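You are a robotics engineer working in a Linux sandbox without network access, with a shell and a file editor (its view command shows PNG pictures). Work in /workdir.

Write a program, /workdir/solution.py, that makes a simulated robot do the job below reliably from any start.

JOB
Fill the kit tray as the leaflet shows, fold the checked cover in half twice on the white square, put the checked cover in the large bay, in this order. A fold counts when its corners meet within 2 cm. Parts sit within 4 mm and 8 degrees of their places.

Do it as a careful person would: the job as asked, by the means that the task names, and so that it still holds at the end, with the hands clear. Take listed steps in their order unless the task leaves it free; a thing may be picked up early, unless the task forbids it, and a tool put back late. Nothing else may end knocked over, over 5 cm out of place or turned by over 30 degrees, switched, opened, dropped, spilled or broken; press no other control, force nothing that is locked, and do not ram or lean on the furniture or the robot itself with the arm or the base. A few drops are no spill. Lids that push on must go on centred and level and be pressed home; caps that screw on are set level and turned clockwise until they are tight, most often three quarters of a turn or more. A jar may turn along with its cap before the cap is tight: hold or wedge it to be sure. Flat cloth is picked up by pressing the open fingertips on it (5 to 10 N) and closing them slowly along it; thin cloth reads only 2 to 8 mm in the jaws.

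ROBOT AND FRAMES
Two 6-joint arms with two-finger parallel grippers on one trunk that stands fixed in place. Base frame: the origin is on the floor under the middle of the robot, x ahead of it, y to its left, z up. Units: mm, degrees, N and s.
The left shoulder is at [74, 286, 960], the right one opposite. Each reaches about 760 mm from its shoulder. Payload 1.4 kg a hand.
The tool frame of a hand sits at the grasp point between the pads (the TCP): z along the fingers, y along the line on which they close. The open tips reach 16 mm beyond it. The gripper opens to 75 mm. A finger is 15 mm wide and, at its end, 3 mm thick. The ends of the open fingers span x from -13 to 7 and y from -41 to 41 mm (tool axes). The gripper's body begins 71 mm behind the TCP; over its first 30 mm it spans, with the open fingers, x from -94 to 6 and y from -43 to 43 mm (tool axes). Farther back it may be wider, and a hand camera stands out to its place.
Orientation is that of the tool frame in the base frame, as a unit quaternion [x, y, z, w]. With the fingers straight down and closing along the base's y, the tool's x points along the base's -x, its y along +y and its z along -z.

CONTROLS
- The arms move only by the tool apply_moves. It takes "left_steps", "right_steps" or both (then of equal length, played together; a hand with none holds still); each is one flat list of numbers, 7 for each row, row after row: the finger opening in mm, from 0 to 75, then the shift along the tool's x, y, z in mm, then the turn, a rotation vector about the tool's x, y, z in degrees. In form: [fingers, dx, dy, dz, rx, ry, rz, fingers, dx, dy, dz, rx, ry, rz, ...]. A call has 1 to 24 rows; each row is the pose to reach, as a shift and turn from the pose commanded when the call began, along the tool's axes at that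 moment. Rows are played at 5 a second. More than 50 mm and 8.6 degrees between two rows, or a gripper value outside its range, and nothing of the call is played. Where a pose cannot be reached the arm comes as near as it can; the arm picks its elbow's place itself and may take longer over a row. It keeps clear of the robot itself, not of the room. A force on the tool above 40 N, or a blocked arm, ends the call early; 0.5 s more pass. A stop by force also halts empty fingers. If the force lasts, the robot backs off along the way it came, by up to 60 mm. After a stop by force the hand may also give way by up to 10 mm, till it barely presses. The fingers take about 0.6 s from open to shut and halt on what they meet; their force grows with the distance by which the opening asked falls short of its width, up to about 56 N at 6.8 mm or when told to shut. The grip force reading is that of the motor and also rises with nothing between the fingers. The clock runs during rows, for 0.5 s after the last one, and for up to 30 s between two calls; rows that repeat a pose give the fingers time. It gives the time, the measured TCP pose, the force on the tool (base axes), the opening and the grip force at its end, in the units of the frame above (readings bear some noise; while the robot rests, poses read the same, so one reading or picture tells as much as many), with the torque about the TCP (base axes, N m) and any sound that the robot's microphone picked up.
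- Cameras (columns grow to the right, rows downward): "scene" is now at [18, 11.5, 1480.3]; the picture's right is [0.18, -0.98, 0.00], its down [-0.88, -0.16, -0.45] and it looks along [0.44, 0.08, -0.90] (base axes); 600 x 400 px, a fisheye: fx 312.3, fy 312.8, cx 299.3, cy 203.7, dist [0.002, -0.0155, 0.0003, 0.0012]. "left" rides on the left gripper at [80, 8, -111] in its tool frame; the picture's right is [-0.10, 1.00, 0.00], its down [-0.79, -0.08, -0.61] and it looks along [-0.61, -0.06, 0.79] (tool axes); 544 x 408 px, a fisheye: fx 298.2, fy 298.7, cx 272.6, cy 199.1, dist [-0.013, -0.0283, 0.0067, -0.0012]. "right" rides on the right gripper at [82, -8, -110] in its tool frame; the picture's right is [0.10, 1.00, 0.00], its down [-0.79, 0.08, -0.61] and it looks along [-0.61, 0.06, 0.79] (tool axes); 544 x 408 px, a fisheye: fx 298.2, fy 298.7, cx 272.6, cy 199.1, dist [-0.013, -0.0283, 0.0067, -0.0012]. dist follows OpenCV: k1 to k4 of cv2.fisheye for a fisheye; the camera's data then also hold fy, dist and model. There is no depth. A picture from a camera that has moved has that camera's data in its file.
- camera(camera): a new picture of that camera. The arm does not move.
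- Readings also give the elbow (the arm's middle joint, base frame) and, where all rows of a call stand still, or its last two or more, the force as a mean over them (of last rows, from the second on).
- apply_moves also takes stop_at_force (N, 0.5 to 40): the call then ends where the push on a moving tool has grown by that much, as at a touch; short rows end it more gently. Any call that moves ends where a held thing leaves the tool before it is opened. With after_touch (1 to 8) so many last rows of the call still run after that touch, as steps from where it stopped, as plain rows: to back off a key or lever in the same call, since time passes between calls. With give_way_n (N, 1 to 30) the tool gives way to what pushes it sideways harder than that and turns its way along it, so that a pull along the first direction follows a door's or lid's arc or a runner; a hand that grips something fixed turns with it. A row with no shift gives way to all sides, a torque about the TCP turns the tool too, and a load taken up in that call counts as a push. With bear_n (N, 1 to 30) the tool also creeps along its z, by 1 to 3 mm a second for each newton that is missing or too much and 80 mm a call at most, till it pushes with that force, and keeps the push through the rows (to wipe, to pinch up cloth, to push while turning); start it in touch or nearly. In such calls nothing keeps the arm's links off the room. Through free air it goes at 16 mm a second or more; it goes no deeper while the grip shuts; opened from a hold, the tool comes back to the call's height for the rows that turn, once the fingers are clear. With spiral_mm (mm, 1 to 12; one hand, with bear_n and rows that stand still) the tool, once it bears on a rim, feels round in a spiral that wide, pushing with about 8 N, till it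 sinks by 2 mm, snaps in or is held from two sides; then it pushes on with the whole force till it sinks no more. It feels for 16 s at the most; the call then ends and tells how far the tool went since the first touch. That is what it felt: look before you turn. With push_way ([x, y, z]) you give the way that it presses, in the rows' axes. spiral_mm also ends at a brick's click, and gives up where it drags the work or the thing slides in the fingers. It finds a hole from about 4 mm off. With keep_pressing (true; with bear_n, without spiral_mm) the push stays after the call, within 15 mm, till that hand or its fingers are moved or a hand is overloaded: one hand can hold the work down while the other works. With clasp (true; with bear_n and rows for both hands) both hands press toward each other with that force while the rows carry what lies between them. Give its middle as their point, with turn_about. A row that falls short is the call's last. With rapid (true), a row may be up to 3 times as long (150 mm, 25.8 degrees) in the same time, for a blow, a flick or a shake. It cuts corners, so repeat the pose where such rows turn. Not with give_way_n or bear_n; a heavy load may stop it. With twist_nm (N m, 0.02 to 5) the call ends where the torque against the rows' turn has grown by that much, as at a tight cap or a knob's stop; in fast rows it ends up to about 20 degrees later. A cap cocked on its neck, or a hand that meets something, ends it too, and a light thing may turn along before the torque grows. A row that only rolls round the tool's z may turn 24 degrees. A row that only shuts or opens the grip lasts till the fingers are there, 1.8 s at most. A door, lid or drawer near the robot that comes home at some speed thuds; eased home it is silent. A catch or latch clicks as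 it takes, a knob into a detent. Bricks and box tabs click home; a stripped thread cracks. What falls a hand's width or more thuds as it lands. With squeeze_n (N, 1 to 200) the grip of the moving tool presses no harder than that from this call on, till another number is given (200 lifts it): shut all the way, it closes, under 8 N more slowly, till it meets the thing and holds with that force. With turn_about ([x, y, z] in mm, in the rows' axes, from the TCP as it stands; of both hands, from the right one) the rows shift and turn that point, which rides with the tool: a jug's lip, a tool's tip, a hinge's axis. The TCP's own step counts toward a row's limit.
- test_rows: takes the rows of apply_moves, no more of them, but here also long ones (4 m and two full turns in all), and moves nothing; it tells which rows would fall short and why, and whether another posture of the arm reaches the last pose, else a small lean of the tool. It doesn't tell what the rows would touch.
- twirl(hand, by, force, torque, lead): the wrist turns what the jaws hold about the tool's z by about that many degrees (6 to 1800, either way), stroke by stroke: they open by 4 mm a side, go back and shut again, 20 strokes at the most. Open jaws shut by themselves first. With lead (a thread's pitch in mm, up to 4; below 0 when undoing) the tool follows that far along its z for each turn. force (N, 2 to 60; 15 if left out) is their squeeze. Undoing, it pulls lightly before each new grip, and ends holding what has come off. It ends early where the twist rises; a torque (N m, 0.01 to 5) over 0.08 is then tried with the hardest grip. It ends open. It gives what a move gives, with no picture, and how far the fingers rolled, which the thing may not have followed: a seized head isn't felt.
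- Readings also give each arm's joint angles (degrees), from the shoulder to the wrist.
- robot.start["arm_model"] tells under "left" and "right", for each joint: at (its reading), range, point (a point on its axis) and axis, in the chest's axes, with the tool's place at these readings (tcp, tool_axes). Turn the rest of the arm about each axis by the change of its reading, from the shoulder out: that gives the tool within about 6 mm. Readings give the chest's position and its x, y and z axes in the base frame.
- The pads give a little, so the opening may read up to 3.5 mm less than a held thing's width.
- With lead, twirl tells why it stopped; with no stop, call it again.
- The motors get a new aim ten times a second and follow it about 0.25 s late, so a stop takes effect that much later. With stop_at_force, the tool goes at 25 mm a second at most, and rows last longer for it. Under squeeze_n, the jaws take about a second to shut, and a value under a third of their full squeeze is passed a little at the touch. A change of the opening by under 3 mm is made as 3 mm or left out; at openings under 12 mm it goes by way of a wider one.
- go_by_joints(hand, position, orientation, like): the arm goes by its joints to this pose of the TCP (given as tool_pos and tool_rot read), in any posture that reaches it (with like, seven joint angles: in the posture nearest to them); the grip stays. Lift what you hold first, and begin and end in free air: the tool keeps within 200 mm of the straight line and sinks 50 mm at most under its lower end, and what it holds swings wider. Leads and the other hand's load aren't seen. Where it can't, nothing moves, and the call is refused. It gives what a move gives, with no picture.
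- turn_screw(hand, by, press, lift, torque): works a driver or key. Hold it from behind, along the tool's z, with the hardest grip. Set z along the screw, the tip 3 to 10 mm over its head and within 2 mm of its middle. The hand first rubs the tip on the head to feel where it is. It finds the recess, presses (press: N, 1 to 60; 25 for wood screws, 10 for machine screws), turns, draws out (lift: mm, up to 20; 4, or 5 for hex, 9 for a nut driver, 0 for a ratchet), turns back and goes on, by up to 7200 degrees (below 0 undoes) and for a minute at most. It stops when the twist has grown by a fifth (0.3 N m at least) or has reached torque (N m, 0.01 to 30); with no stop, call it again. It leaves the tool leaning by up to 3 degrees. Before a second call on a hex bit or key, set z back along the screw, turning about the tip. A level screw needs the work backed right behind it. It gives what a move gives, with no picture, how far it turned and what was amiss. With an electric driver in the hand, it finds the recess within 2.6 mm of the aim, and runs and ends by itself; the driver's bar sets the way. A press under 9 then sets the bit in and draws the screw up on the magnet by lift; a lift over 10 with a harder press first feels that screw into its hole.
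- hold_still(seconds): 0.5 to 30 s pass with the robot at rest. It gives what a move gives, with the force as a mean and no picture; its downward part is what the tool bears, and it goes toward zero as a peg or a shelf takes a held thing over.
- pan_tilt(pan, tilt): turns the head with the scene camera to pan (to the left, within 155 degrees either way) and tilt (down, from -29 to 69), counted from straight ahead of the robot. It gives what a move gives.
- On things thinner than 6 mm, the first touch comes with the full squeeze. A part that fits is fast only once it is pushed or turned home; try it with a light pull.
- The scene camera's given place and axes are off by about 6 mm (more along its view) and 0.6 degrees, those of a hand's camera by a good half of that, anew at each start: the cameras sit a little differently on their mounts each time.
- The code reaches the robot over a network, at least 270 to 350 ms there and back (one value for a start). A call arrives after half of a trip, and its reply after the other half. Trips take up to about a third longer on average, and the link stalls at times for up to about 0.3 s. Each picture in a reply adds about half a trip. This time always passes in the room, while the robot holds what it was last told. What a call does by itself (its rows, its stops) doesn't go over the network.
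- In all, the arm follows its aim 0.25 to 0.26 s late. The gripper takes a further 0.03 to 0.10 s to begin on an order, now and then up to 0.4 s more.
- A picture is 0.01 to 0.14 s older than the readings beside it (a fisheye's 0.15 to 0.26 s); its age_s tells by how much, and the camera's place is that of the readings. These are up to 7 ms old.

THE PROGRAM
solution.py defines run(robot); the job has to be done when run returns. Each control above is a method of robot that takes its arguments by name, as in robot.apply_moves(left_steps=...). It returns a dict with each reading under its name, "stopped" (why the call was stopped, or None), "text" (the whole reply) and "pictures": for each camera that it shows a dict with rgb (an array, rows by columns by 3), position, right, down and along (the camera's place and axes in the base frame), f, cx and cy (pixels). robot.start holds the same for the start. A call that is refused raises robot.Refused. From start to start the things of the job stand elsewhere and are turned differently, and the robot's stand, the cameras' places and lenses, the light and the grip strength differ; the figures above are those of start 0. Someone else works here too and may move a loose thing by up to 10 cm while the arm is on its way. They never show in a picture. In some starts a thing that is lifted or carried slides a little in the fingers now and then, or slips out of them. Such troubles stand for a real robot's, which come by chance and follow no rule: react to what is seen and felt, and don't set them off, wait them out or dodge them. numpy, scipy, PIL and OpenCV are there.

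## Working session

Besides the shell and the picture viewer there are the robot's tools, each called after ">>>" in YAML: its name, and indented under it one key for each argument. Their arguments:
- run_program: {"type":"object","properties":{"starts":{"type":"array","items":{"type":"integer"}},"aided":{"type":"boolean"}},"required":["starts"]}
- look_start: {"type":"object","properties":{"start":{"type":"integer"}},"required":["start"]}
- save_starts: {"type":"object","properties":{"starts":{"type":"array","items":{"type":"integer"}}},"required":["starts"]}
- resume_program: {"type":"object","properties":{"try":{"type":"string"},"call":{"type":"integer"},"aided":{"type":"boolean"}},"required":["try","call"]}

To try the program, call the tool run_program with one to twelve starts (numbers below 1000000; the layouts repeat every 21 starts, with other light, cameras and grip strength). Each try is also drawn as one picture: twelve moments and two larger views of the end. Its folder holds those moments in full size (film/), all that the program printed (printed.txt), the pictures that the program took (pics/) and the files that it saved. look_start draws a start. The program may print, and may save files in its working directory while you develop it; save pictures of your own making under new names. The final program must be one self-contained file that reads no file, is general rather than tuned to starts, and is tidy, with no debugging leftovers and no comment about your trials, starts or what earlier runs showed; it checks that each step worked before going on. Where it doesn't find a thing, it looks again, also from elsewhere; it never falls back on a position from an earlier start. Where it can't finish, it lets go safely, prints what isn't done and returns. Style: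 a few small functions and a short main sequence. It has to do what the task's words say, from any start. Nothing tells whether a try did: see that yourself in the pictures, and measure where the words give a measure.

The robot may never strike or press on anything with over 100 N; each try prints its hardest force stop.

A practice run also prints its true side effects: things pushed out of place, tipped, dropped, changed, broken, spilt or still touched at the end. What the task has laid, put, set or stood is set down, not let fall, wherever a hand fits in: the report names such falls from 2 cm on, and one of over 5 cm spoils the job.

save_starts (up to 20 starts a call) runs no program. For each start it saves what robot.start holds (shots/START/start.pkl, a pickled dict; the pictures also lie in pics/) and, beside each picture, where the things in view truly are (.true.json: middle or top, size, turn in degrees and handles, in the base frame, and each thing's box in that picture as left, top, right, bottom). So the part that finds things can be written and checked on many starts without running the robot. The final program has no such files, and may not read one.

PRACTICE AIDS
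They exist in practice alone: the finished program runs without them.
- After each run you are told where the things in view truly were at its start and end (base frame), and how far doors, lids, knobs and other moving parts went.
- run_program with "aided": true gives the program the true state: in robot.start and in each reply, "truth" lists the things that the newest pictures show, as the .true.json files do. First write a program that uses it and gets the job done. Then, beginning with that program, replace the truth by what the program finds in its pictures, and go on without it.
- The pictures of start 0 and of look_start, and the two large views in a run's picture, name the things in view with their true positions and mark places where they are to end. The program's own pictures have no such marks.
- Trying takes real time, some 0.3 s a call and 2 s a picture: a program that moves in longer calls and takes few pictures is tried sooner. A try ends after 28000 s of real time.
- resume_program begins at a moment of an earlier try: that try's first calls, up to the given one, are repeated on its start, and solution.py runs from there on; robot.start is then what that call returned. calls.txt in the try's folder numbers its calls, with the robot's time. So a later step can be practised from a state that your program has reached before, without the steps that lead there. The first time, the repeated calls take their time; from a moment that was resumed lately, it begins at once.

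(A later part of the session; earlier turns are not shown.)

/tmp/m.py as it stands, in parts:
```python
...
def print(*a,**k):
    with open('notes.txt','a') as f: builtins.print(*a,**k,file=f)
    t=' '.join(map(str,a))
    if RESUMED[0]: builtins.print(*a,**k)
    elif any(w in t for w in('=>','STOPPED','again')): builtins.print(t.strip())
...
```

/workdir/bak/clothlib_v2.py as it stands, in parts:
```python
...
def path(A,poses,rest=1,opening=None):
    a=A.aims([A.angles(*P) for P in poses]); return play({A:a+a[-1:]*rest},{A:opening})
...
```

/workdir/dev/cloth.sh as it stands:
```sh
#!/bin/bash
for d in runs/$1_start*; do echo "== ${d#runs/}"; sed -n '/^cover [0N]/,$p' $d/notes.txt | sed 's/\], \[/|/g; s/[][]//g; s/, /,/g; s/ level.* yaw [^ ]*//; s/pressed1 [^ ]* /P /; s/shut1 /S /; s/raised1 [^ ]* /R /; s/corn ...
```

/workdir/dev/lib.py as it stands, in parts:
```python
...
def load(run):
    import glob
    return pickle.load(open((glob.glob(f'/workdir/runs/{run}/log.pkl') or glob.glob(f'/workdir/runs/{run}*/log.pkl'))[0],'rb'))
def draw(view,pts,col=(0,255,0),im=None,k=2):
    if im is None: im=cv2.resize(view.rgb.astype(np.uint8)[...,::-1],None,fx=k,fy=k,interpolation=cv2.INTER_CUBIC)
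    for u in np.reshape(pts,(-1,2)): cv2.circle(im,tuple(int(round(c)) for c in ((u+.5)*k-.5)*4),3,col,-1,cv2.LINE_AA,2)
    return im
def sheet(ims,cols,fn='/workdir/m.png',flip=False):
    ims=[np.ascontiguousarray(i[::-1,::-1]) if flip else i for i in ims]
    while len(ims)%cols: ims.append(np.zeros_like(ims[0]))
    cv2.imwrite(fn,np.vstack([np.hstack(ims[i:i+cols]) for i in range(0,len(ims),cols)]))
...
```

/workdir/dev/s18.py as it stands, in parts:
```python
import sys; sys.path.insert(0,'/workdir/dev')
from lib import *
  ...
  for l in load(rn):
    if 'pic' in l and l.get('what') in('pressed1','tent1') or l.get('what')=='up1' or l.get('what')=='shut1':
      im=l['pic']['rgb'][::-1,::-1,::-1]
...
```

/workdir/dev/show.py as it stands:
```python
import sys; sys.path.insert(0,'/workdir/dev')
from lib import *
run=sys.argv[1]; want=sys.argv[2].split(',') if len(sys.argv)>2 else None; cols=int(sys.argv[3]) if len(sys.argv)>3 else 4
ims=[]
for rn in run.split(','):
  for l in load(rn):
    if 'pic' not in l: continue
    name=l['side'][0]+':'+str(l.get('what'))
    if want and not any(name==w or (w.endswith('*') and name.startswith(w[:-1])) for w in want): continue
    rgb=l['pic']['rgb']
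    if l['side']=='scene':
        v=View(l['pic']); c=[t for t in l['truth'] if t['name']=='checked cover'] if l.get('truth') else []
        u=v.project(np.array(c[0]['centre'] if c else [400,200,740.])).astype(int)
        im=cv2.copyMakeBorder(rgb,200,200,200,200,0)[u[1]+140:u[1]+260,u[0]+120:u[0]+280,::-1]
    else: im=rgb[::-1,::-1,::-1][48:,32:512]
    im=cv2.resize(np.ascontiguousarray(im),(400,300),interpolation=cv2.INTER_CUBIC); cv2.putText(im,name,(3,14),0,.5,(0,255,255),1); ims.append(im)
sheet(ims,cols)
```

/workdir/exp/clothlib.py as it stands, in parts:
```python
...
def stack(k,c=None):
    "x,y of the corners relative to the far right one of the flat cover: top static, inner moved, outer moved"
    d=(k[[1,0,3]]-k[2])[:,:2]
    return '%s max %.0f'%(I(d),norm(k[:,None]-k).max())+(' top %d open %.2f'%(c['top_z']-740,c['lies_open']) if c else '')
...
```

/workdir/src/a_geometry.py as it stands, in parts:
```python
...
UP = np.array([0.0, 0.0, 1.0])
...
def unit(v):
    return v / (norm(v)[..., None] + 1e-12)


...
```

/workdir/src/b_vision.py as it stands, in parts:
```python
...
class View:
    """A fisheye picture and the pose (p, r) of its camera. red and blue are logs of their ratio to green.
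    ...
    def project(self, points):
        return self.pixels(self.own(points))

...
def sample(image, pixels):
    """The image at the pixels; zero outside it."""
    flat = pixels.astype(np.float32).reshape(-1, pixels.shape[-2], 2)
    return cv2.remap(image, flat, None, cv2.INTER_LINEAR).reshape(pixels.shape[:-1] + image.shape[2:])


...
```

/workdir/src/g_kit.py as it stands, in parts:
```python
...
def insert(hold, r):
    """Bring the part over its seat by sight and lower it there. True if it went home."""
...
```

View /workdir/m.png

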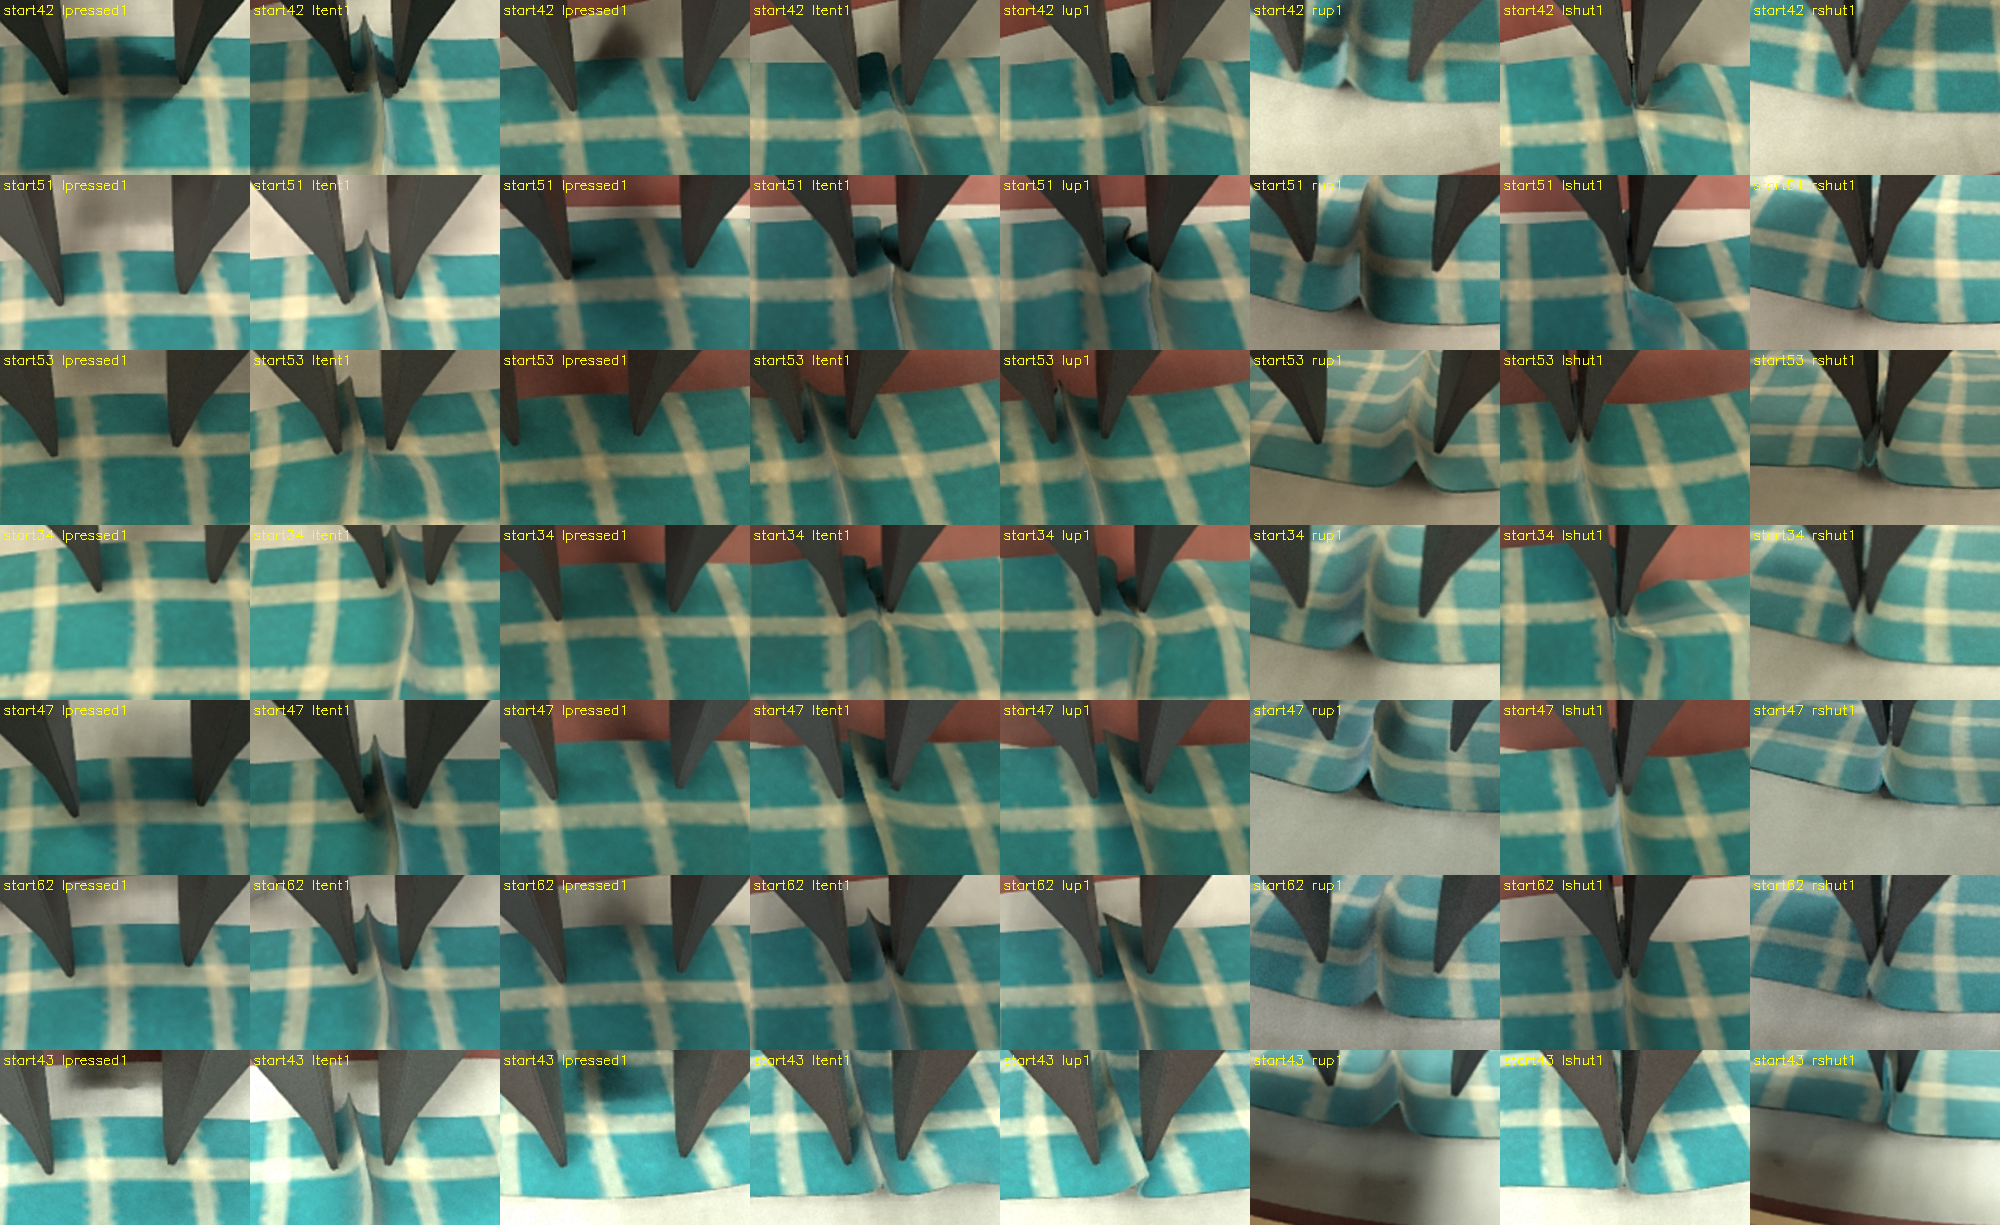

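```bash
cd /workdir; cat src/e_arm.py | sed -n 1,400p | grep -n "def \|class " ; grep -n "class View" -A48 src/b_vision.py; grep -n "def look" -A14 src/e_arm.py; grep -n "def camera_pose" -A8 src/e_arm.py;  grep -n "def settle" -A45 src/e_arm.py; cat dev/lib.py
```

```text
12:def sag(q, errors):
27:def strain(q, force):
34:class Arm:
37:    def __init__(self, robot, side, bench):
49:    def read(self, reply):
57:    def pose(self, q=None):
63:    def angles(self, p, r):
68:    def camera_pose(self, q=None):
72:    def look(self):
79:    def line(self, p, r, step=40.0, count=None):
85:    def friction(self, q, way):
92:    def aims(self, path):
105:    def follow(self, path, opening=None, rest=1, learn=True, **options):
113:    def move(self, p, r, step=40.0, **options):
116:    def nudge(self, path, opening=None, rest=2):
125:    def shift(self, by, step=2.0):
130:    def steer(self, point, goal, within=0.5, tries=3):
140:    def balls(self, q, opening=75.0, true=True):
148:    def room(self, q, opening=None, but=None):
155:    def apart(self, q):
159:    def reaches(self, q, margin=3.0):
168:    def raised(self, q):
175:    def travel(self, q, rest=1, **options):
181:        def room(x):
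194:    def park(self):
200:    def settle(self, p, r, within=0.8, tries=4, **options):
207:    def reset_aim(self):
219:def play(aims, openings, **options):
5:class View:
6-    """A fisheye picture and the pose (p, r) of its camera. red and blue are logs of their ratio to green.
7-
8-    clear marks the pixels that neither the picture's border nor the camera's own gripper spoils."""
9-
10-    def __init__(self, picture):
11-        self.rgb = np.asarray(picture['rgb'], np.float32)
12-        self.p = np.array(picture['position'], float)
13-        self.r = Rotation.from_matrix(np.array([picture[k] for k in ('right', 'down', 'along')]).T).as_matrix()
14-        self.focal = np.array([picture['f'], picture['fy']])
15-        self.centre = np.array([picture['cx'], picture['cy']])
16-        self.dist = np.array(picture['dist'])
17-        self.soft = cv2.GaussianBlur(self.rgb, (0, 0), 0.7)
18-        red, green, blue = np.moveaxis(np.log(self.soft + 6), 2, 0)
19-        self.red, self.blue, self.light = red - green, blue - green, self.soft.max(2)
20-        self.clear = np.pad(np.ones(np.subtract(green.shape, 6), bool), 3)
21-
22-    def stretch(self, angle):
23-        s, k = angle * angle, self.dist
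24-        return 1 + s * (k[0] + s * (k[1] + s * (k[2] + s * k[3])))
25-
26-    def pixels(self, points):
27-        """Where points in the camera's own axes show."""
28-        off = np.hypot(points[..., 0], points[..., 1]) + 1e-9
29-        angle = np.minimum(np.arctan2(off, points[..., 2]), 1.4)
30-        return points[..., :2] * (angle * self.stretch(angle) / off)[..., None] * self.focal + self.centre
31-
32-    def own(self, points):
33-        return (np.asarray(points, float) - self.p) @ self.r
34-
35-    def project(self, points):
36-        return self.pixels(self.own(points))
37-
38-    def rays(self, pixels):
39-        m = (np.asarray(pixels, float) - self.centre) / self.focal
40-        angle = off = norm(m) + 1e-9
41-        for _ in range(6):
42-            angle = off / self.stretch(angle)
43-        return np.concatenate([m * (np.sin(angle) / off)[..., None], np.cos(angle)[..., None]], -1) @ self.r.T
44-
45-    def on_level(self, pixels, height):
46-        rays = self.rays(pixels)
47-        return self.p + rays * ((TABLE + height - self.p[2]) / rays[..., 2])[..., None]
48-
49-
50-def sample(image, pixels):
51-    """The image at the pixels; zero outside it."""
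52-    flat = pixels.astype(np.float32).reshape(-1, pixels.shape[-2], 2)
53-    return cv2.remap(image, flat, None, cv2.INTER_LINEAR).reshape(pixels.shape[:-1] + image.shape[2:])
72:    def look(self):
73-        view = View(self.robot.camera(camera=self.side)['pictures'][self.side])
74-        (view.p, view.r), (p, r) = self.camera_pose(), self.pose()
75-        for side in (1, -1):
76-            view.clear &= ~grow(covered(view, p + finger(self.width + 1.5, side, (15.5, -13, -37)) @ r.T), 2)
77-        return view
78-
79-    def line(self, p, r, step=40.0, count=None):
80-        p0, r0 = self.pose()
81-        spin = turn_of(r0.T @ r)
82-        n = count or int(max(1, np.ceil(norm(p - p0) / step), np.ceil(norm(spin) / 6)))
83-        return [(p0 + (p - p0) * k / n, r0 @ turn(spin * k / n)) for k in range(1, n + 1)]
84-
85-    def friction(self, q, way):
86-        """How far ahead of q each joint has to be aimed to move that way."""
68:    def camera_pose(self, q=None):
69-        p, r = self.pose(q)
70-        return p + r @ self.mount[0], r @ turn(self.errors[15:]) @ self.mount[1]
71-
72-    def look(self):
73-        view = View(self.robot.camera(camera=self.side)['pictures'][self.side])
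74-        (view.p, view.r), (p, r) = self.camera_pose(), self.pose()
75-        for side in (1, -1):
76-            view.clear &= ~grow(covered(view, p + finger(self.width + 1.5, side, (15.5, -13, -37)) @ r.T), 2)
200:    def settle(self, p, r, within=0.8, tries=4, **options):
201-        """Move to the pose, and again while the joints stick too far from it."""
202-        for _ in range(tries):
203-            self.move(p, r, rest=2, **options)
204-            if norm(self.pose()[0] - p) < within or self.reply['stopped']:
205-                break
206-
207-    def reset_aim(self):
208-        """Command the pose that the arm is in, so that it is known again what the next rows count from."""
209-        self.sent = p, r = links(self.q)[2:]
210-        self.unsure = False
211-        try:
212-            self.read(self.robot.go_by_joints(hand=self.side, position=(p + self.base).tolist(),
213-                                              orientation=Rotation.from_matrix(r).as_quat().tolist(),
214-                                              like=list(self.reply[self.side + '_joint angles'])))
215-        except self.robot.Refused:
216-            pass
217-
218-
219-def play(aims, openings, **options):
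220-    """Send the arms' aims, of equal count, as rows; steps that are too long for a row are divided."""
221-    arms = list(aims)
222-    rows = {arm: [] for arm in arms}
223-    last = {arm: arm.sent for arm in arms}
224-    for k in range(len(aims[arms[0]])):
225-        goal = {arm: links(aims[arm][k])[2:] for arm in arms}
226-        spin = {arm: turn_of(last[arm][1].T @ goal[arm][1]) for arm in arms}
227-        n = int(max(max(norm(goal[arm][0] - last[arm][0]) / 49, norm(spin[arm]) / 8.4) for arm in arms)) + 1
228-        for arm in arms:
229-            opening = openings.get(arm)
230-            if opening is not None:
231-                arm.opening = float(opening[min(k, len(opening) - 1)] if np.ndim(opening) else opening)
232-            p, r = last[arm]
233-            rows[arm] += [(p + (goal[arm][0] - p) * i / n, r @ turn(spin[arm] * i / n), arm.opening)
234-                          for i in range(1, n + 1)]
235-        last = goal
236-    for first in range(0, len(rows[arms[0]]), 24):
237-        steps = {}
238-        for arm in arms:
239-            p0, r0 = arm.sent
240-            chunk = rows[arm][first:first + 24]
241-            steps[arm.side + '_steps'] = [float(x) for p, r, opening in chunk
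242-                                          for x in (opening, *(p - p0) @ r0, *turn_of(r0.T @ r))]
243-            arm.sent = chunk[-1][:2]
244-        reply = arms[0].robot.apply_moves(**steps, **options)
245-        for arm in arms:
import glob,pickle,sys,time,json
for _f in sorted(glob.glob('/workdir/src/[a-y]_*.py')): exec(compile(open(_f).read(),_f,'exec'))
np.set_printoptions(precision=2,suppress=True,linewidth=200)
def NOTE(*a,**k): pass
def load(run):
    import glob
    return pickle.load(open((glob.glob(f'/workdir/runs/{run}/log.pkl') or glob.glob(f'/workdir/runs/{run}*/log.pkl'))[0],'rb'))
def draw(view,pts,col=(0,255,0),im=None,k=2):
    if im is None: im=cv2.resize(view.rgb.astype(np.uint8)[...,::-1],None,fx=k,fy=k,interpolation=cv2.INTER_CUBIC)
    for u in np.reshape(pts,(-1,2)): cv2.circle(im,tuple(int(round(c)) for c in ((u+.5)*k-.5)*4),3,col,-1,cv2.LINE_AA,2)
    return im
def sheet(ims,cols,fn='/workdir/m.png',flip=False):
    ims=[np.ascontiguousarray(i[::-1,::-1]) if flip else i for i in ims]
    while len(ims)%cols: ims.append(np.zeros_like(ims[0]))
    cv2.imwrite(fn,np.vstack([np.hstack(ims[i:i+cols]) for i in range(0,len(ims),cols)]))
def picture(run,name):
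    d=json.load(open(f'/workdir/runs/{run}/pics/{name}.json')); d['rgb']=cv2.imread(f'/workdir/runs/{run}/pics/{name}.png')[...,::-1].copy(); return d
class FakeRobot:
    def __init__(s): s.start=pickle.load(open('/workdir/shots/0/start.pkl','rb'))
class FakePart:
    def __init__(s,xy,r,h): s.a=(*xy,*xy,r,h)
    def post(s): return s.a
def fake(s,filled=True):
    from layouts import layout
    Ly=layout(s); rb=FakeRobot(); b=Bench(rb)
    b.square=np.array([*[t for t in Ly if t['name']=='white square'][0]['top'][:2],0.]); b.tray=b.square+[-60,-365,0]
    lf=[t for t in Ly if t['name']=='leaflet']; b.leaflet=np.array([*lf[0]['centre'][:2],lf[0]['yaw']+90]) if lf else b.square+[330,-90,0]
    if filled: 
        for p in b.parts: p.foot=b.seat(p)
    arms=[Arm(rb,x,b) for x in('left','right')]
    for A in arms: A.errors=A.errors*0
    return b,arms,np.array([t for t in Ly if t['name']=='checked cover'][0]['own_corners']),Ly
def state(run,name):
    S=pickle.load(open(f'/workdir/runs/{run}/state_{name}.pkl','rb')); rb=FakeRobot()
    b=Bench(rb); b.__dict__.update(S['bench']); b.parts=kit()
    for p,v in zip(b.parts,S['parts']): p.foot,p.up,p.lettering=v
    for p,v in zip(b.parts,S['seated']): p.seated=v
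    for d in S['arms']:
        A=Arm.__new__(Arm); A.__dict__.update(d); A.robot,A.bench=rb,b; b.arms.append(A)
    return b
```

```bash
cd /workdir; grep -n "mount" src/*.py; cat >> src/c_cover.py <<'E'


def stripe_offset(view, spot, jaws, within):
    """How far from spot, along the jaws, the view shows the palest stripe that runs between them."""
    offsets = np.arange(-within - 3, within + 3.1, 0.5)
    pixels = view.project(spot + np.outer(offsets, jaws) + np.outer(np.arange(-12, 13), np.cross(jaws, UP))[:, None])
    shade = np.median(sample(view.red, pixels), 0)
    shade = np.convolve(shade, np.hanning(13), 'valid')
    return offsets[6 + shade.argmax()]
E
cat > dev/s19.py <<'E'
import sys; sys.path.insert(0,'/workdir/dev')
from lib import *
ims=[]
for d in sorted(glob.glob('runs/162_start*'))+['runs/158_start34']:
  rn=d.split('/')[1]; out=[]
  for l in load(rn):
    if 'pic' in l and (l.get('what')=='pressed1' or l.get('what')=='up1' and l['side']=='right'):
      v=View(l['pic']); v.p,v.r=l['campose']; p,r=l['pose']; tip=p+15.5*r[:,2]
      ridge=l['what']=='up1'
      spot=tip+UP*(6 if ridge else -2); j=unit(r[:,1]*[1,1,0])
      o=stripe_offset(v,spot,j,14); out.append(o)
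      im=draw(v,v.project(np.array([tip+s*r[:,1]*l['width']/2 for s in(-1,1)])),k=2)
      im=draw(v,v.project(spot+o*j+np.outer([-12,0,12],np.cross(j,UP))),(0,0,255),im)
      u=(v.project(tip)*2).astype(int)
      im=np.ascontiguousarray(im[u[1]-100:u[1]+100,u[0]-150:u[0]+150][::-1,::-1]); cv2.putText(im,rn[9:]+' %.1f'%o,(3,14),0,.5,(0,255,255),1); ims.append(im)
  print(rn,out)
sheet(ims,6)
E
python3 dev/s19.py
```

```text
src/b_vision.py:311:def fit_mount(view, p, r, width):
src/e_arm.py:7:# Joint offsets, shoulder shift, shoulder lean, sag and the camera's turn on its mount: as is usual, and how unsure.
src/e_arm.py:35:    """One arm. q holds its joint angles as read; poses are true ones, by the calibration in errors and mount."""
src/e_arm.py:47:        self.mount = (view.p - self.base - p) @ r, r.T @ view.r
src/e_arm.py:70:        return p + r @ self.mount[0], r @ turn(self.errors[15:]) @ self.mount[1]
src/f_calibrate.py:12:        p = camera - r @ arm.mount[0]
src/f_calibrate.py:42:    """Learn the arm's errors and its camera's mount from several looks at the tray. True if they agree."""
src/f_calibrate.py:53:    mount, share = fit_mount(view, *arm.mount, 75.0)
src/f_calibrate.py:56:    arm.mount = mount, arm.mount[1]
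src/h_cloth.py:86:def gather(arm, p, r, toward, opening, amount, force, shove=0.0):
src/h_cloth.py:93:        shut = np.minimum(min(amount, opening), np.arange(opening - min(arm.width, opening) + 4, amount + 12, 4))
src/h_cloth.py:275:    aside = gather(arm, p, r, -out, P.open2, P.amount2, P.force2)
162_start42 [np.float64(5.0), np.float64(-12.0), np.float64(0.5)]
162_start43 [np.float64(5.5), np.float64(7.5), np.float64(-2.0)]
162_start44 [np.float64(4.0), np.float64(-10.5), np.float64(1.5)]
162_start47 [np.float64(5.5), np.float64(-11.5), np.float64(5.5)]
162_start50 [np.float64(6.5), np.float64(-12.0), np.float64(0.5)]
162_start51 [np.float64(2.5), np.float64(-12.5), np.float64(4.0)]
162_start52 [np.float64(4.0), np.float64(6.5), np.float64(1.5)]
162_start53 [np.float64(10.5), np.float64(-3.5), np.float64(13.5)]
162_start59 [np.float64(4.5), np.float64(-8.5), np.float64(-1.5)]
162_start60 [np.float64(7.0), np.float64(10.0), np.float64(-1.5)]
162_start61 [np.float64(3.0), np.float64(8.5), np.float64(0.0)]
162_start62 [np.float64(5.5), np.float64(-10.5), np.float64(1.0)]
158_start34 [np.float64(5.5), np.float64(-11.5), np.float64(-2.0)]
```

View /workdir/m.png

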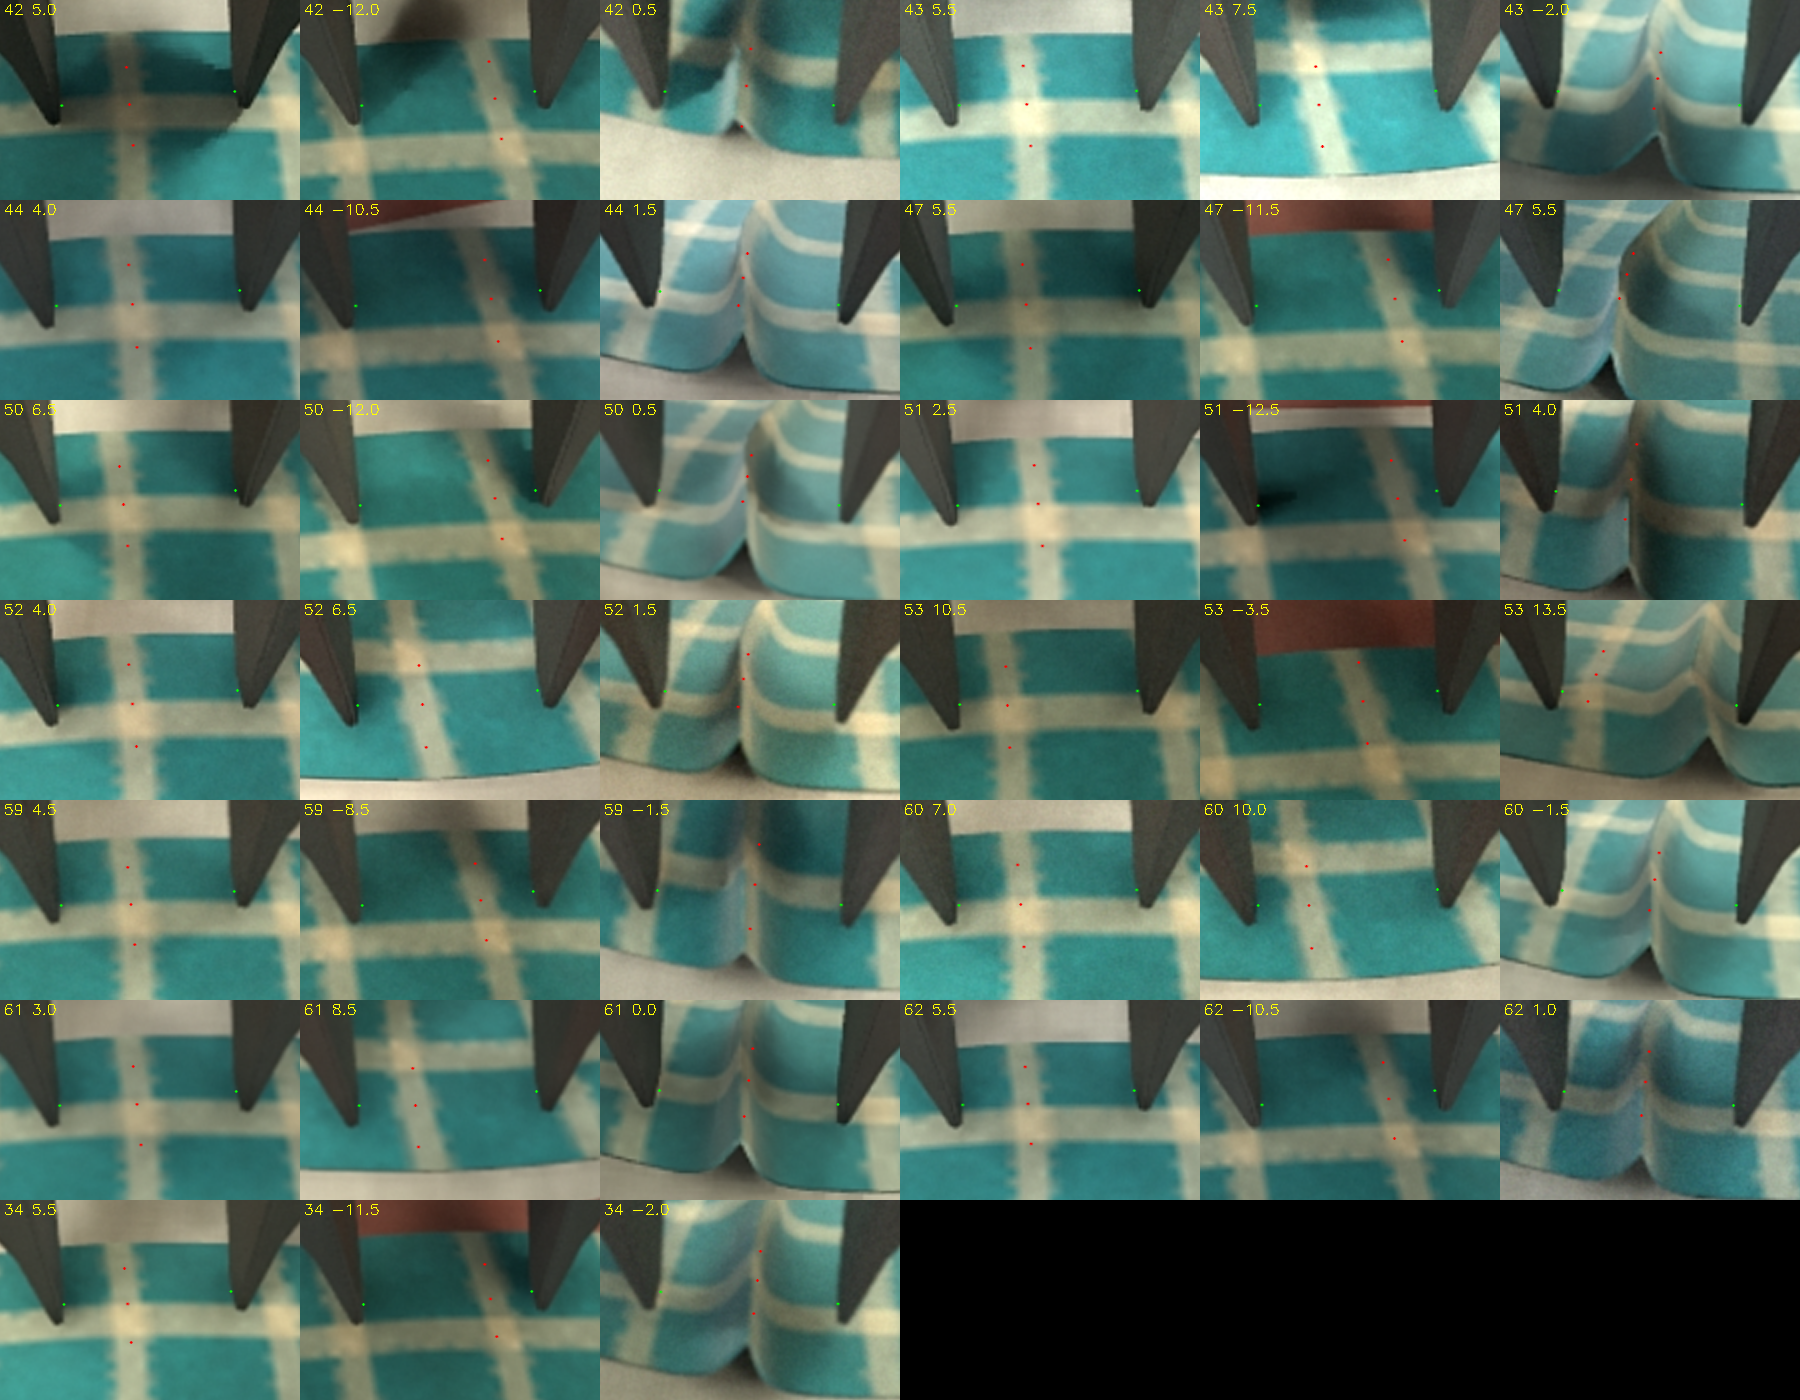

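```bash
cd /workdir; grep -h '##' runs/162_start*/notes.txt | sed 's/.*##/##/' | cut -c1-260; dev/cloth.sh 158 | uniq | grep -v '^cover 0' | cut -c1-230 | grep -v '^cover 1'; python3 dev/show.py 162_start50,162_start62,162_start43 'l:pinch3,r:low3,r:peek3,r:in3,r:on3,r:held3' 6; python3 -c "
import cv2; m=cv2.imread('/workdir/m.png'); h=300; m=cv2.vconcat([m[0:h],m[h:2*h],m[4*h:5*h],m[6*h:7*h]]); cv2.imwrite('/workdir/m.png',cv2.resize(m,None,fx=.8,fy=.8,interpolation=cv2.INTER_AREA))"
```

```text
## 169 take_stack>settle>move>follow>play stopped in row 3 (right hand): the force on the tool passed its limit at 40 N (the reading []
## 153 take_stack>pinch_edge>gather>press>play stopped in row 4 (left hand): the force on the tool passed its limit at 40 N (the readings []
## 168 take_stack>settle>move>follow>play stopped in row 4 (right hand): the force on the tool passed its limit at 40 N (the reading []
## 192 step>take_stack>pinch_edge>gather>play stopped in row 5 (left hand): the force on the tool passed its limit at 40 N (the readings []
## 196 take_stack>settle>move>follow>play stopped in row 3 (right hand): the force on the tool passed its limit at 40 N (the reading []
== 158_start24
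cover 2 155,155 0.87 -21,29 -4,2|-9,-7|-8,-7 max 12 top 33 
pinch off 2.4 w 2.0 -4,1|-5,-9|-10,-11 max 15 w 2.0 along 72,34 peek3 -3,2|-5,-6|-10,-9 max 13 bare 0.00 0.01 bare 0.00 -0.00 k2-tip 54,-14,6 held3 -4,0|-5,0|-9,-3 max 12 shut3 4.1 hang3 0,0|-9,3|-13,-1 max 13 laid3 -2,-3|-8,4|-12
=> 0,1|-4,-3|-7,-6 max 12 top 38
== 158_start25
cover 2 155,156 0.86 -104,24 -5,1|-7,-6|-8,-8 max 11 top 31 
pinch off 1.2 w 9.0 -4,0|-1,-4|-3,-7 max 8 w 3.1 along 72,38 peek3 -5,1|3,1|-1,-3 max 9 bare 0.00 0.04 bare 0.03 0.07 k2-tip 31,-24,13 held3 -3,5|6,5|2,1 max 10 shut3 3.9 hang3 3,2|4,6|0,1 max 8 laid3 0,2|5,5|0,1 max 8 
=> 2,5|1,5|-2,0 max 7 top 39
== 158_start26
cover 2 155,160 0.87 -69,28 -3,3|-4,-7|-2,-9 max 19 top 27 
pinch off 5.0 w 3.1 -4,3|-2,-7|-1,-8 max 17 w 2.8 along 73,30 peek3 -4,3|-1,-7|-1,-8 max 12 bare 0.00 -0.01 bare 0.00 -0.03 k2-tip 47,-19,7 held3 -2,2|0,-2|0,-4 max 15 shut3 3.9 hang3 6,-4|-3,2|-3,-1 max 14 laid3 3,-5|-2,0|-2,-3 m
=> 0,3|-1,-3|-1,-5 max 8 top 40
== 158_start27
cover 2 152,156 0.91 -77,16 -6,-1|7,8|2,-1 max 16 top 30 
pinch off 0.5 w 4.2 -7,-1|13,10|-8,-2 max 24 w 4.2 along 80,27 peek3 -5,-1|16,13|-5,-1 max 25 bare 0.00 -0.01 bare 0.00 0.01 k2-tip 23,-12,11 held3 -3,-1|16,14|-3,-1 max 27 shut3 4.2 hang3 -1,-2|12,20|-4,-1 max 26 laid3 -2,0|20,13
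=> 0,2|15,15|-6,1 max 25 top 29
== 158_start28
cover 2 154,157 0.89 -19,22 -5,1|-3,2|-4,-2 max 5 top 34 
pinch off 3.1 w 8.8 -5,0|1,4|0,0 max 8 w 3.0 along 71,33 peek3 -1,2|4,7|2,2 max 9 bare 0.00 0.04 bare 0.00 0.00 k2-tip 37,-25,17 held3 0,7|3,8|1,4 max 9 shut3 3.8 hang3 6,3|3,7|1,2 max 8 laid3 4,4|3,7|1,4 max 9 
=> 4,7|-2,10|-1,4 max 11 top 49
== 158_start31
cover 2 152,157 0.88 -30,28 -3,2|-8,-8|-8,-6 max 12 top 32 
pinch off 4.8 w 1.9 -5,1|-3,-7|-8,-7 max 11 w 1.9 along 70,33 peek3 -4,1|-3,-6|-7,-8 max 11 bare 0.00 0.01 bare 0.00 0.01 k2-tip 55,-15,5 held3 -4,1|-2,3|-5,0 max 10 shut3 4.1 hang3 1,-3|-5,5|-8,1 max 11 laid3 -2,-2|-4,6|-7,3 max 
=> 0,3|-2,2|-5,-3 max 8 top 41
== 158_start33
cover 2 155,156 0.88 -17,27 -4,2|-9,-1|-10,-5 max 11 top 31 
pinch off 1.8 w 2.6 -4,2|-5,1|-7,-3 max 8 w 2.2 along 73,36 peek3 -4,2|-35,-21|-39,-24 max 46 bare 0.69 -0.39 Looking again: not all layers of the cover came up.
pinch off 2.3 w 4.2 -3,2|-26,-22|-35,-27 max 44 w 4.0 along 62,16 peek3 1,4|-27,-21|-35,-25 max 47 bare 0.00 0.01 bare 0.00 0.00 k2-tip 53,5,6 held3 2,3|-23,-19|-33,-25 max 49 shut3 4.0 hang3 10,-1|-24,-19|-28,-27 max 48 laid3 6,0
=> 1,6|-24,-17|-33,-21 max 47 top 30
== 158_start34
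cover 2 148,172 0.85 -19,17 -10,30|-37,-1|-37,39 max 54 top 28 
pinch off -2.5 w 3.5 -12,30|-46,-23|-39,36 max 63 w 3.5 along 73,24 peek3 -13,30|-77,-35|-57,28 max 92 bare 0.69 -0.30 Looking again: not all layers of the cover came up.
STOPPED the cover does not lie in the bay
== 158_start35
cover 2 153,160 0.87 -14,25 -5,1|4,-5|1,-6 max 11 top 34 
pinch off 2.0 w 7.2 -4,0|7,-2|5,-4 max 12 w 2.4 along 75,34 peek3 -1,2|10,-1|6,-4 max 12 bare 0.00 0.04 bare 0.03 0.06 k2-tip 39,-23,15 held3 0,3|7,0|6,-2 max 10 shut3 3.6 hang3 3,3|1,4|0,1 max 9 laid3 2,2|4,2|3,0 max 8 
=> 3,4|4,1|3,-2 max 6 top 39
== 158_start36
cover 2 152,160 0.86 -28,24 -4,2|-2,-2|-6,-3 max 7 top 34 
pinch off 0.6 w 8.1 -4,2|0,0|-4,-1 max 6 w 8.1 along 74,35 peek3 1,5|3,4|-3,1 max 7 bare 0.00 0.04 bare 0.00 0.07 k2-tip 46,-29,16 held3 7,8|2,6|-4,3 max 14 shut3 3.8 hang3 12,6|2,5|-2,1 max 15 laid3 10,5|1,6|-4,2 max 15 
=> 6,7|0,11|-5,5 max 12 top 43
== 158_start37
cover 2 152,160 0.87 -25,27 -5,1|-6,-6|-5,-5 max 9 top 32 
pinch off 1.5 w 4.3 -5,1|-1,-4|-3,-5 max 7 w 4.1 along 73,33 peek3 -5,1|1,-3|-3,-5 max 8 bare 0.00 0.03 bare 0.00 0.03 k2-tip 33,-19,12 held3 -3,3|3,-1|-1,-3 max 9 shut3 4.2 hang3 0,0|-1,2|-4,-2 max 8 laid3 -2,1|1,1|-3,-2 max 9 
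=> -1,3|-3,-2|-4,-3 max 7 top 43
== 158_start39
cover 2 154,155 0.87 -28,28 -2,4|-4,-3|-3,-2 max 8 top 31 
pinch off 4.6 w 4.0 -3,3|2,-2|-3,-2 max 8 w 3.6 along 68,36 peek3 -2,4|2,-1|-4,-2 max 7 bare 0.03 0.03 bare 0.00 0.06 k2-tip 43,-16,10 held3 -1,2|1,0|-6,-2 max 14 shut3 4.0 hang3 8,-6|-2,2|-5,-3 max 14 laid3 3,-5|-1,2|-6,-2 max 15
=> 2,4|-4,3|-8,-2 max 12 top 30
```

View /workdir/m.png

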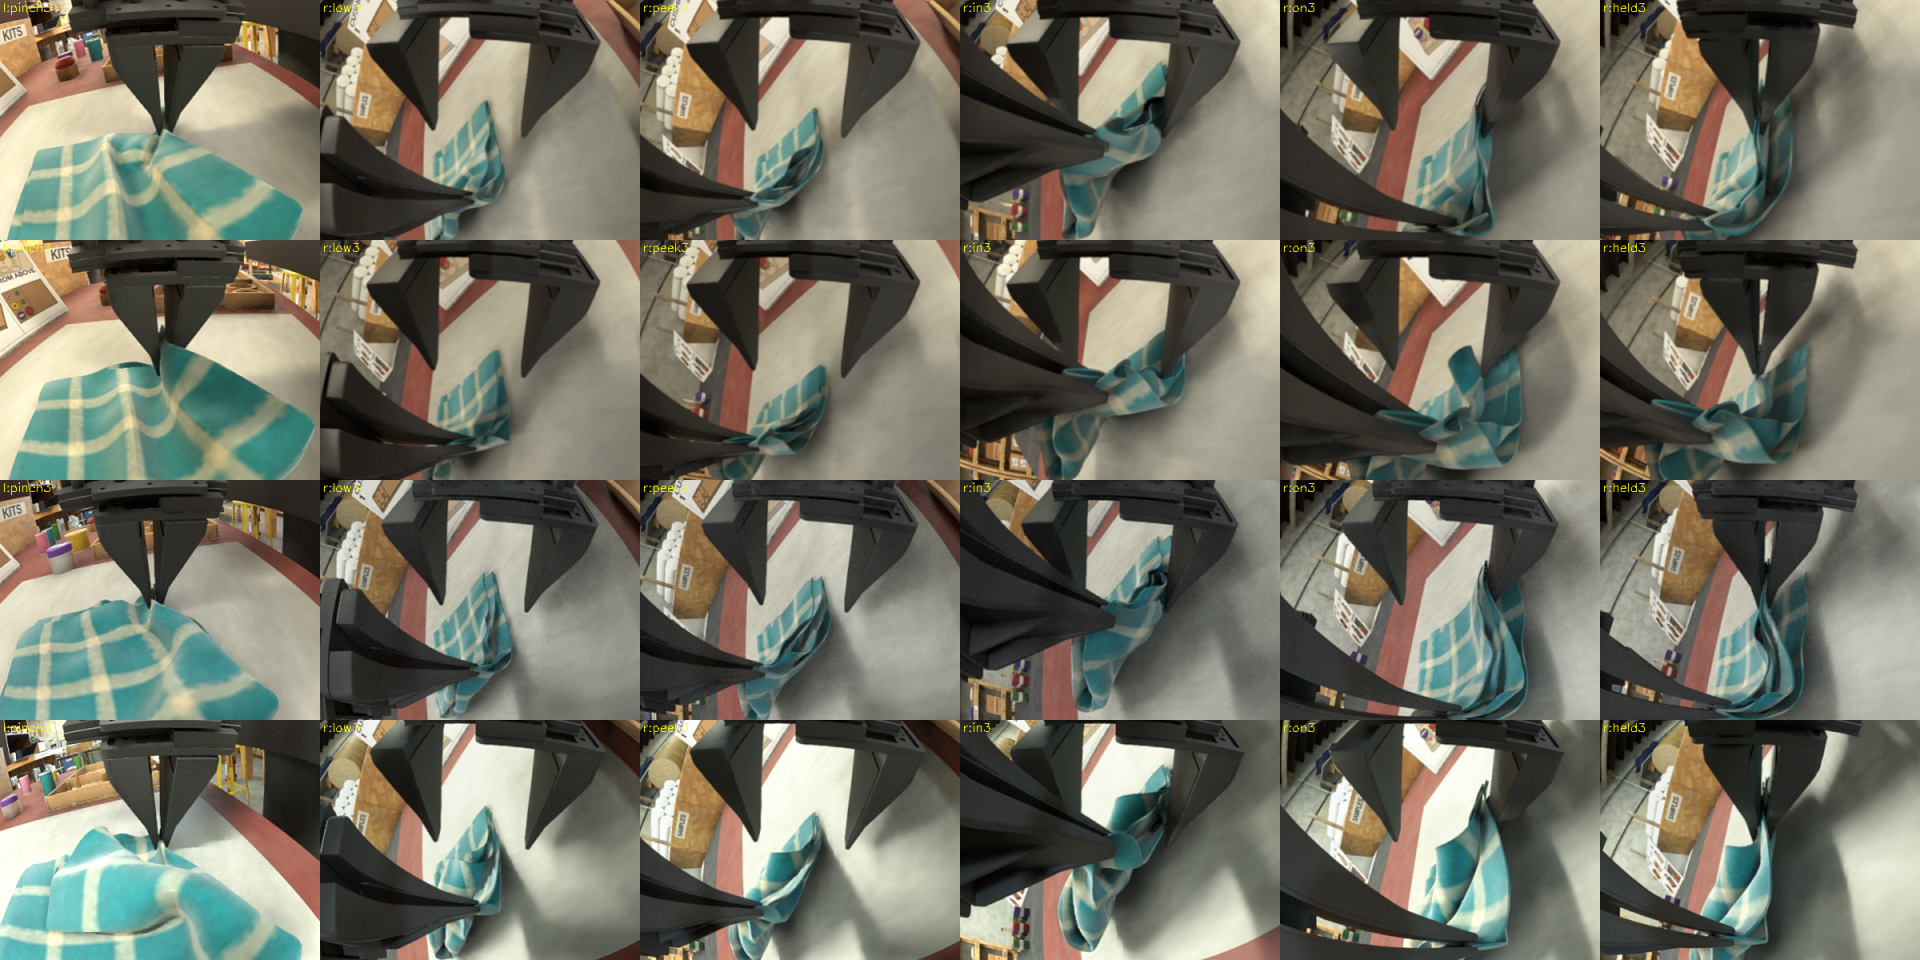

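```bash
cd /workdir; cat > dev/s20.py <<'E'
import sys; sys.path.insert(0,'/workdir/dev')
from lib import *
I=lambda a: ' '.join('%4d'%x for x in np.round(a))
for d in sorted(glob.glob('runs/158_start*'))+sorted(glob.glob('runs/162_start*')):
  rn=d.split('/')[1]; L=load(rn)
  try: S=pickle.load(open(d+'/state_folded.pkl','rb'))
  except Exception: continue
  shift=(S['bench']['tray']-S['extra']['T'] if 'extra' in S else S['bench']['tray']-[v for v in S.values() if isinstance(v,dict) and 'T' in v][0]['T'])*[1,1,0]
  for i,l in enumerate(L):
    if l.get('what')=='peek3':
      kw=l['kw']; B=np.array([kw['out'],kw['way'],UP]); g=kw['grip']; s=rn.ljust(12)
      j=max(k for k in range(i) if L[k].get('what')=='pinch3')
      for m in L[j:i+4]:
        if m.get('what') in('pinch3','peek3','in3','on3','held3'):
          c=[t for t in m.get('truth') or [] if t['name']=='checked cover']
          if c:
            k=np.array(c[0]['own_corners'])+shift; p,r=m['pose']; tip=p+15.5*r[:,2]; low=tip-np.sign(r[2,1])*r[:,1]*m['width']/2
            s+=' |'+m['what'][:2]+I(B@(k[1]-g))
            if m['what'] in('in3',): s+=' f'+I(B@(low-g))
            if m['what'] in('on3',): s+=' f'+I(B@(low-g))
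      print(s)
E
python3 dev/s20.py
```

```text
158_start24  |pi  53  -15    1 |pe  41  -27    1 |in  41  -27    1 f -49  -16    9 |on  49  -14   12 f  -2    1   10 |he  49  -14   23
158_start25  |pi  44  -23    1 |pe  25  -33    1 |in  23  -33    1 f -46  -17   17 |on  31  -11   30 f   4    5   22 |he  28  -19   26
158_start26  |pi  46   -8    1 |pe  33  -23    1 |in  33  -23    1 f -55  -10   10 |on  46   -7   11 f  -2    2   11 |he  45  -10   19
158_start27  |pi  23  -29    1 |pe   5  -30    1 |in   5  -30    1 f -64   -9    8 |on  20  -14   22 f  -2    0   10 |he  19  -14   31
158_start28  |pi  43  -22    1 |pe  25  -42    1 |in  21  -40    1 f -46  -13   13 |on  38  -12   27 f   0    4   16 |he  33  -18   31
158_start31  |pi  53   -9    1 |pe  41  -26    1 |in  40  -26    1 f -48  -12   11 |on  51   -9   13 f   1    2   15 |he  50  -12   22
158_start33  |pi  50  -13    1 |pe  54  -11    1 |pi  64   -4    1 |pe  57  -10    1 |in  56  -10    1 f -27  -16   14
158_start33  |pi  51   -7    1 |pe  43  -12    1 |in  42  -12    1 f -40    1   14 |on  53    0    3 f   2    2   16 |he  55    1   16
158_start34  |pi  40    6    1 |pe  43    8    1
158_start35  |pi  49  -21    1 |pe  26  -43    1 |in  23  -41    1 f -53  -17    9 |on  42  -19   24 f   0    1   12 |he  37  -22   33
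158_start36  |pi  44  -22    1 |pe  31  -38    1 |in  31  -38    1 f -59  -15    9 |on  48  -19   17 f  -6    1   10 |he  45  -22   25
158_start37  |pi  42  -19    1 |pe  20  -31    1 |in  17  -24    1 f -51  -13   11 |on  32   -9   22 f   0    3   13 |he  28  -15   26
158_start39  |pi  48  -17    1 |pe  31  -28    1 |in  31  -28    1 f -48  -16    8 |on  43  -12   13 f   0    1   12 |he  44  -13   22
162_start42  |pi  14  -20    1 |pe  -7  -27    1 |in -15  -21    1 f -66   -3   11 |on   2   -3   18 f   0    1   13 |he  -3   -7   22
162_start43  |pi  38  -20    1 |pe  21  -29    1 |in  18  -29    1 f -51   -9   12 |on  36   -8   16 f  -3    5   14 |he  35   -8   26
162_start44  |pi  49  -26    1 |pe  25  -40    1 |in  25  -40    1 f -49  -15   10 |on  45  -18   24 f  -1    2   13 |he  43  -18   31
162_start47  |pi  28  -34    1 |pe   3  -45    1 |in  -3  -42    1 f -59  -10   11 |on  19  -17   29 f   0    3   15 |he  13  -24   33
162_start50  |pi  47  -21    1 |pe  35  -30    1 |in  27  -28    1 f -41  -12   11 |on  44   -8    4 f   1    1   14 |he  44  -11    1
162_start50  |pi  51  -23    1 |pe  19  -30    1 |in   8  -30    1 f -35  -10   17 |on  13  -30    1 f   3   -1   11 |he  13  -31    1
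162_start50  |pi  14  -32    1 |pe  -6  -30    1 |in  -6  -21    1 f -34   -1    8 |on   5  -21    1 f  -3   -3    3 |he   4  -23    1
162_start50  |pi   6  -33    1 |pe -34  -30    1 |in -33  -13    3 f -33  -16    5 |on -28   -8    1 f -46   -4   -1 |he -26   -3    1
162_start51  |pi  28    2    1 |pe  10   -6    1 |in   8    4    1 f -60    2    6 |on  16   12    1 f  -5    1    7 |he  12    7    1
162_start52  |pi  55  -16    1 |pe  35  -31    1 |in  34  -30    1 f -47  -16    9 |on  44  -15   19 f  -2    1   10 |he  43  -16   31
162_start53  |pi   0  -29    1 |pe -20  -37    1 |in -25  -32   10 f -66   -6    4 |on -14  -32    1 f   3    0    6 |he -17  -34    1
162_start53  |pi   3  -34    1 |pe -24  -44    1 |in -26  -35    1 f -39    4   19 |on -26  -36    1 f  15    3   21 |he -26  -36    1
162_start59  |pi  30  -14    1 |pe  15  -21    1 |in  12  -20    1 f -61   -6    9 |on  25   -7   18 f   0    2   11 |he  21  -10   25
162_start61  |pi  32  -26    1 |pe  14  -40    1 |in  13  -39    1 f -57  -13   10 |on  30  -18   28 f   1    1   13 |he  28  -21   36
162_start62  |pi  31  -27    1 |pe  18  -38    1 |in   7  -35    1 f -54  -10   11 |on  25  -25    1 f   0    2   13 |he  24  -26    1
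162_start62  |pi  35  -26    1 |pe  17  -39    1 |in  14  -38    2 f -58   -6    9 |on  24  -17   26 f  -3    1   12 |he  19  -18   35
```

```bash
cd /workdir; cat > dev/s21.py <<'E'
import sys; sys.path.insert(0,'/workdir/dev')
from lib import *
ims=[]
for rn in sys.argv[1].split(','):
  L=load(rn); n=0
  for l in L:
    if l.get('what') in('peek3','in3') and n<2:
      n+=1
      v=View(l['pic']); v.p,v.r=l['campose']
      if l['what']=='peek3': kw=l['kw']
      c=kw['mouth']+25*kw['out']+25*UP
      # upright virtual camera
      z=unit(c-v.p); x=unit(np.cross(z,UP)); y=np.cross(z,x); g=np.stack(np.meshgrid(np.arange(-80,80,.4),np.arange(-50,50,.4)),-1)
      im=sample(v.rgb,v.project(c+g[...,:1]*x+g[...,1:]*y))[...,::-1]; im=np.ascontiguousarray(np.clip(im*1.25,0,255).astype(np.uint8))
      cv2.putText(im,rn[:3]+rn[9:]+l['what'],(3,14),0,.5,(0,255,255),1); ims.append(im)
sheet(ims,4)
E
python3 dev/s21.py 162_start50,162_start62,162_start51,162_start43,162_start61,162_start52,158_start24,158_start36,162_start59,158_start27
```

```text
(no output)
```

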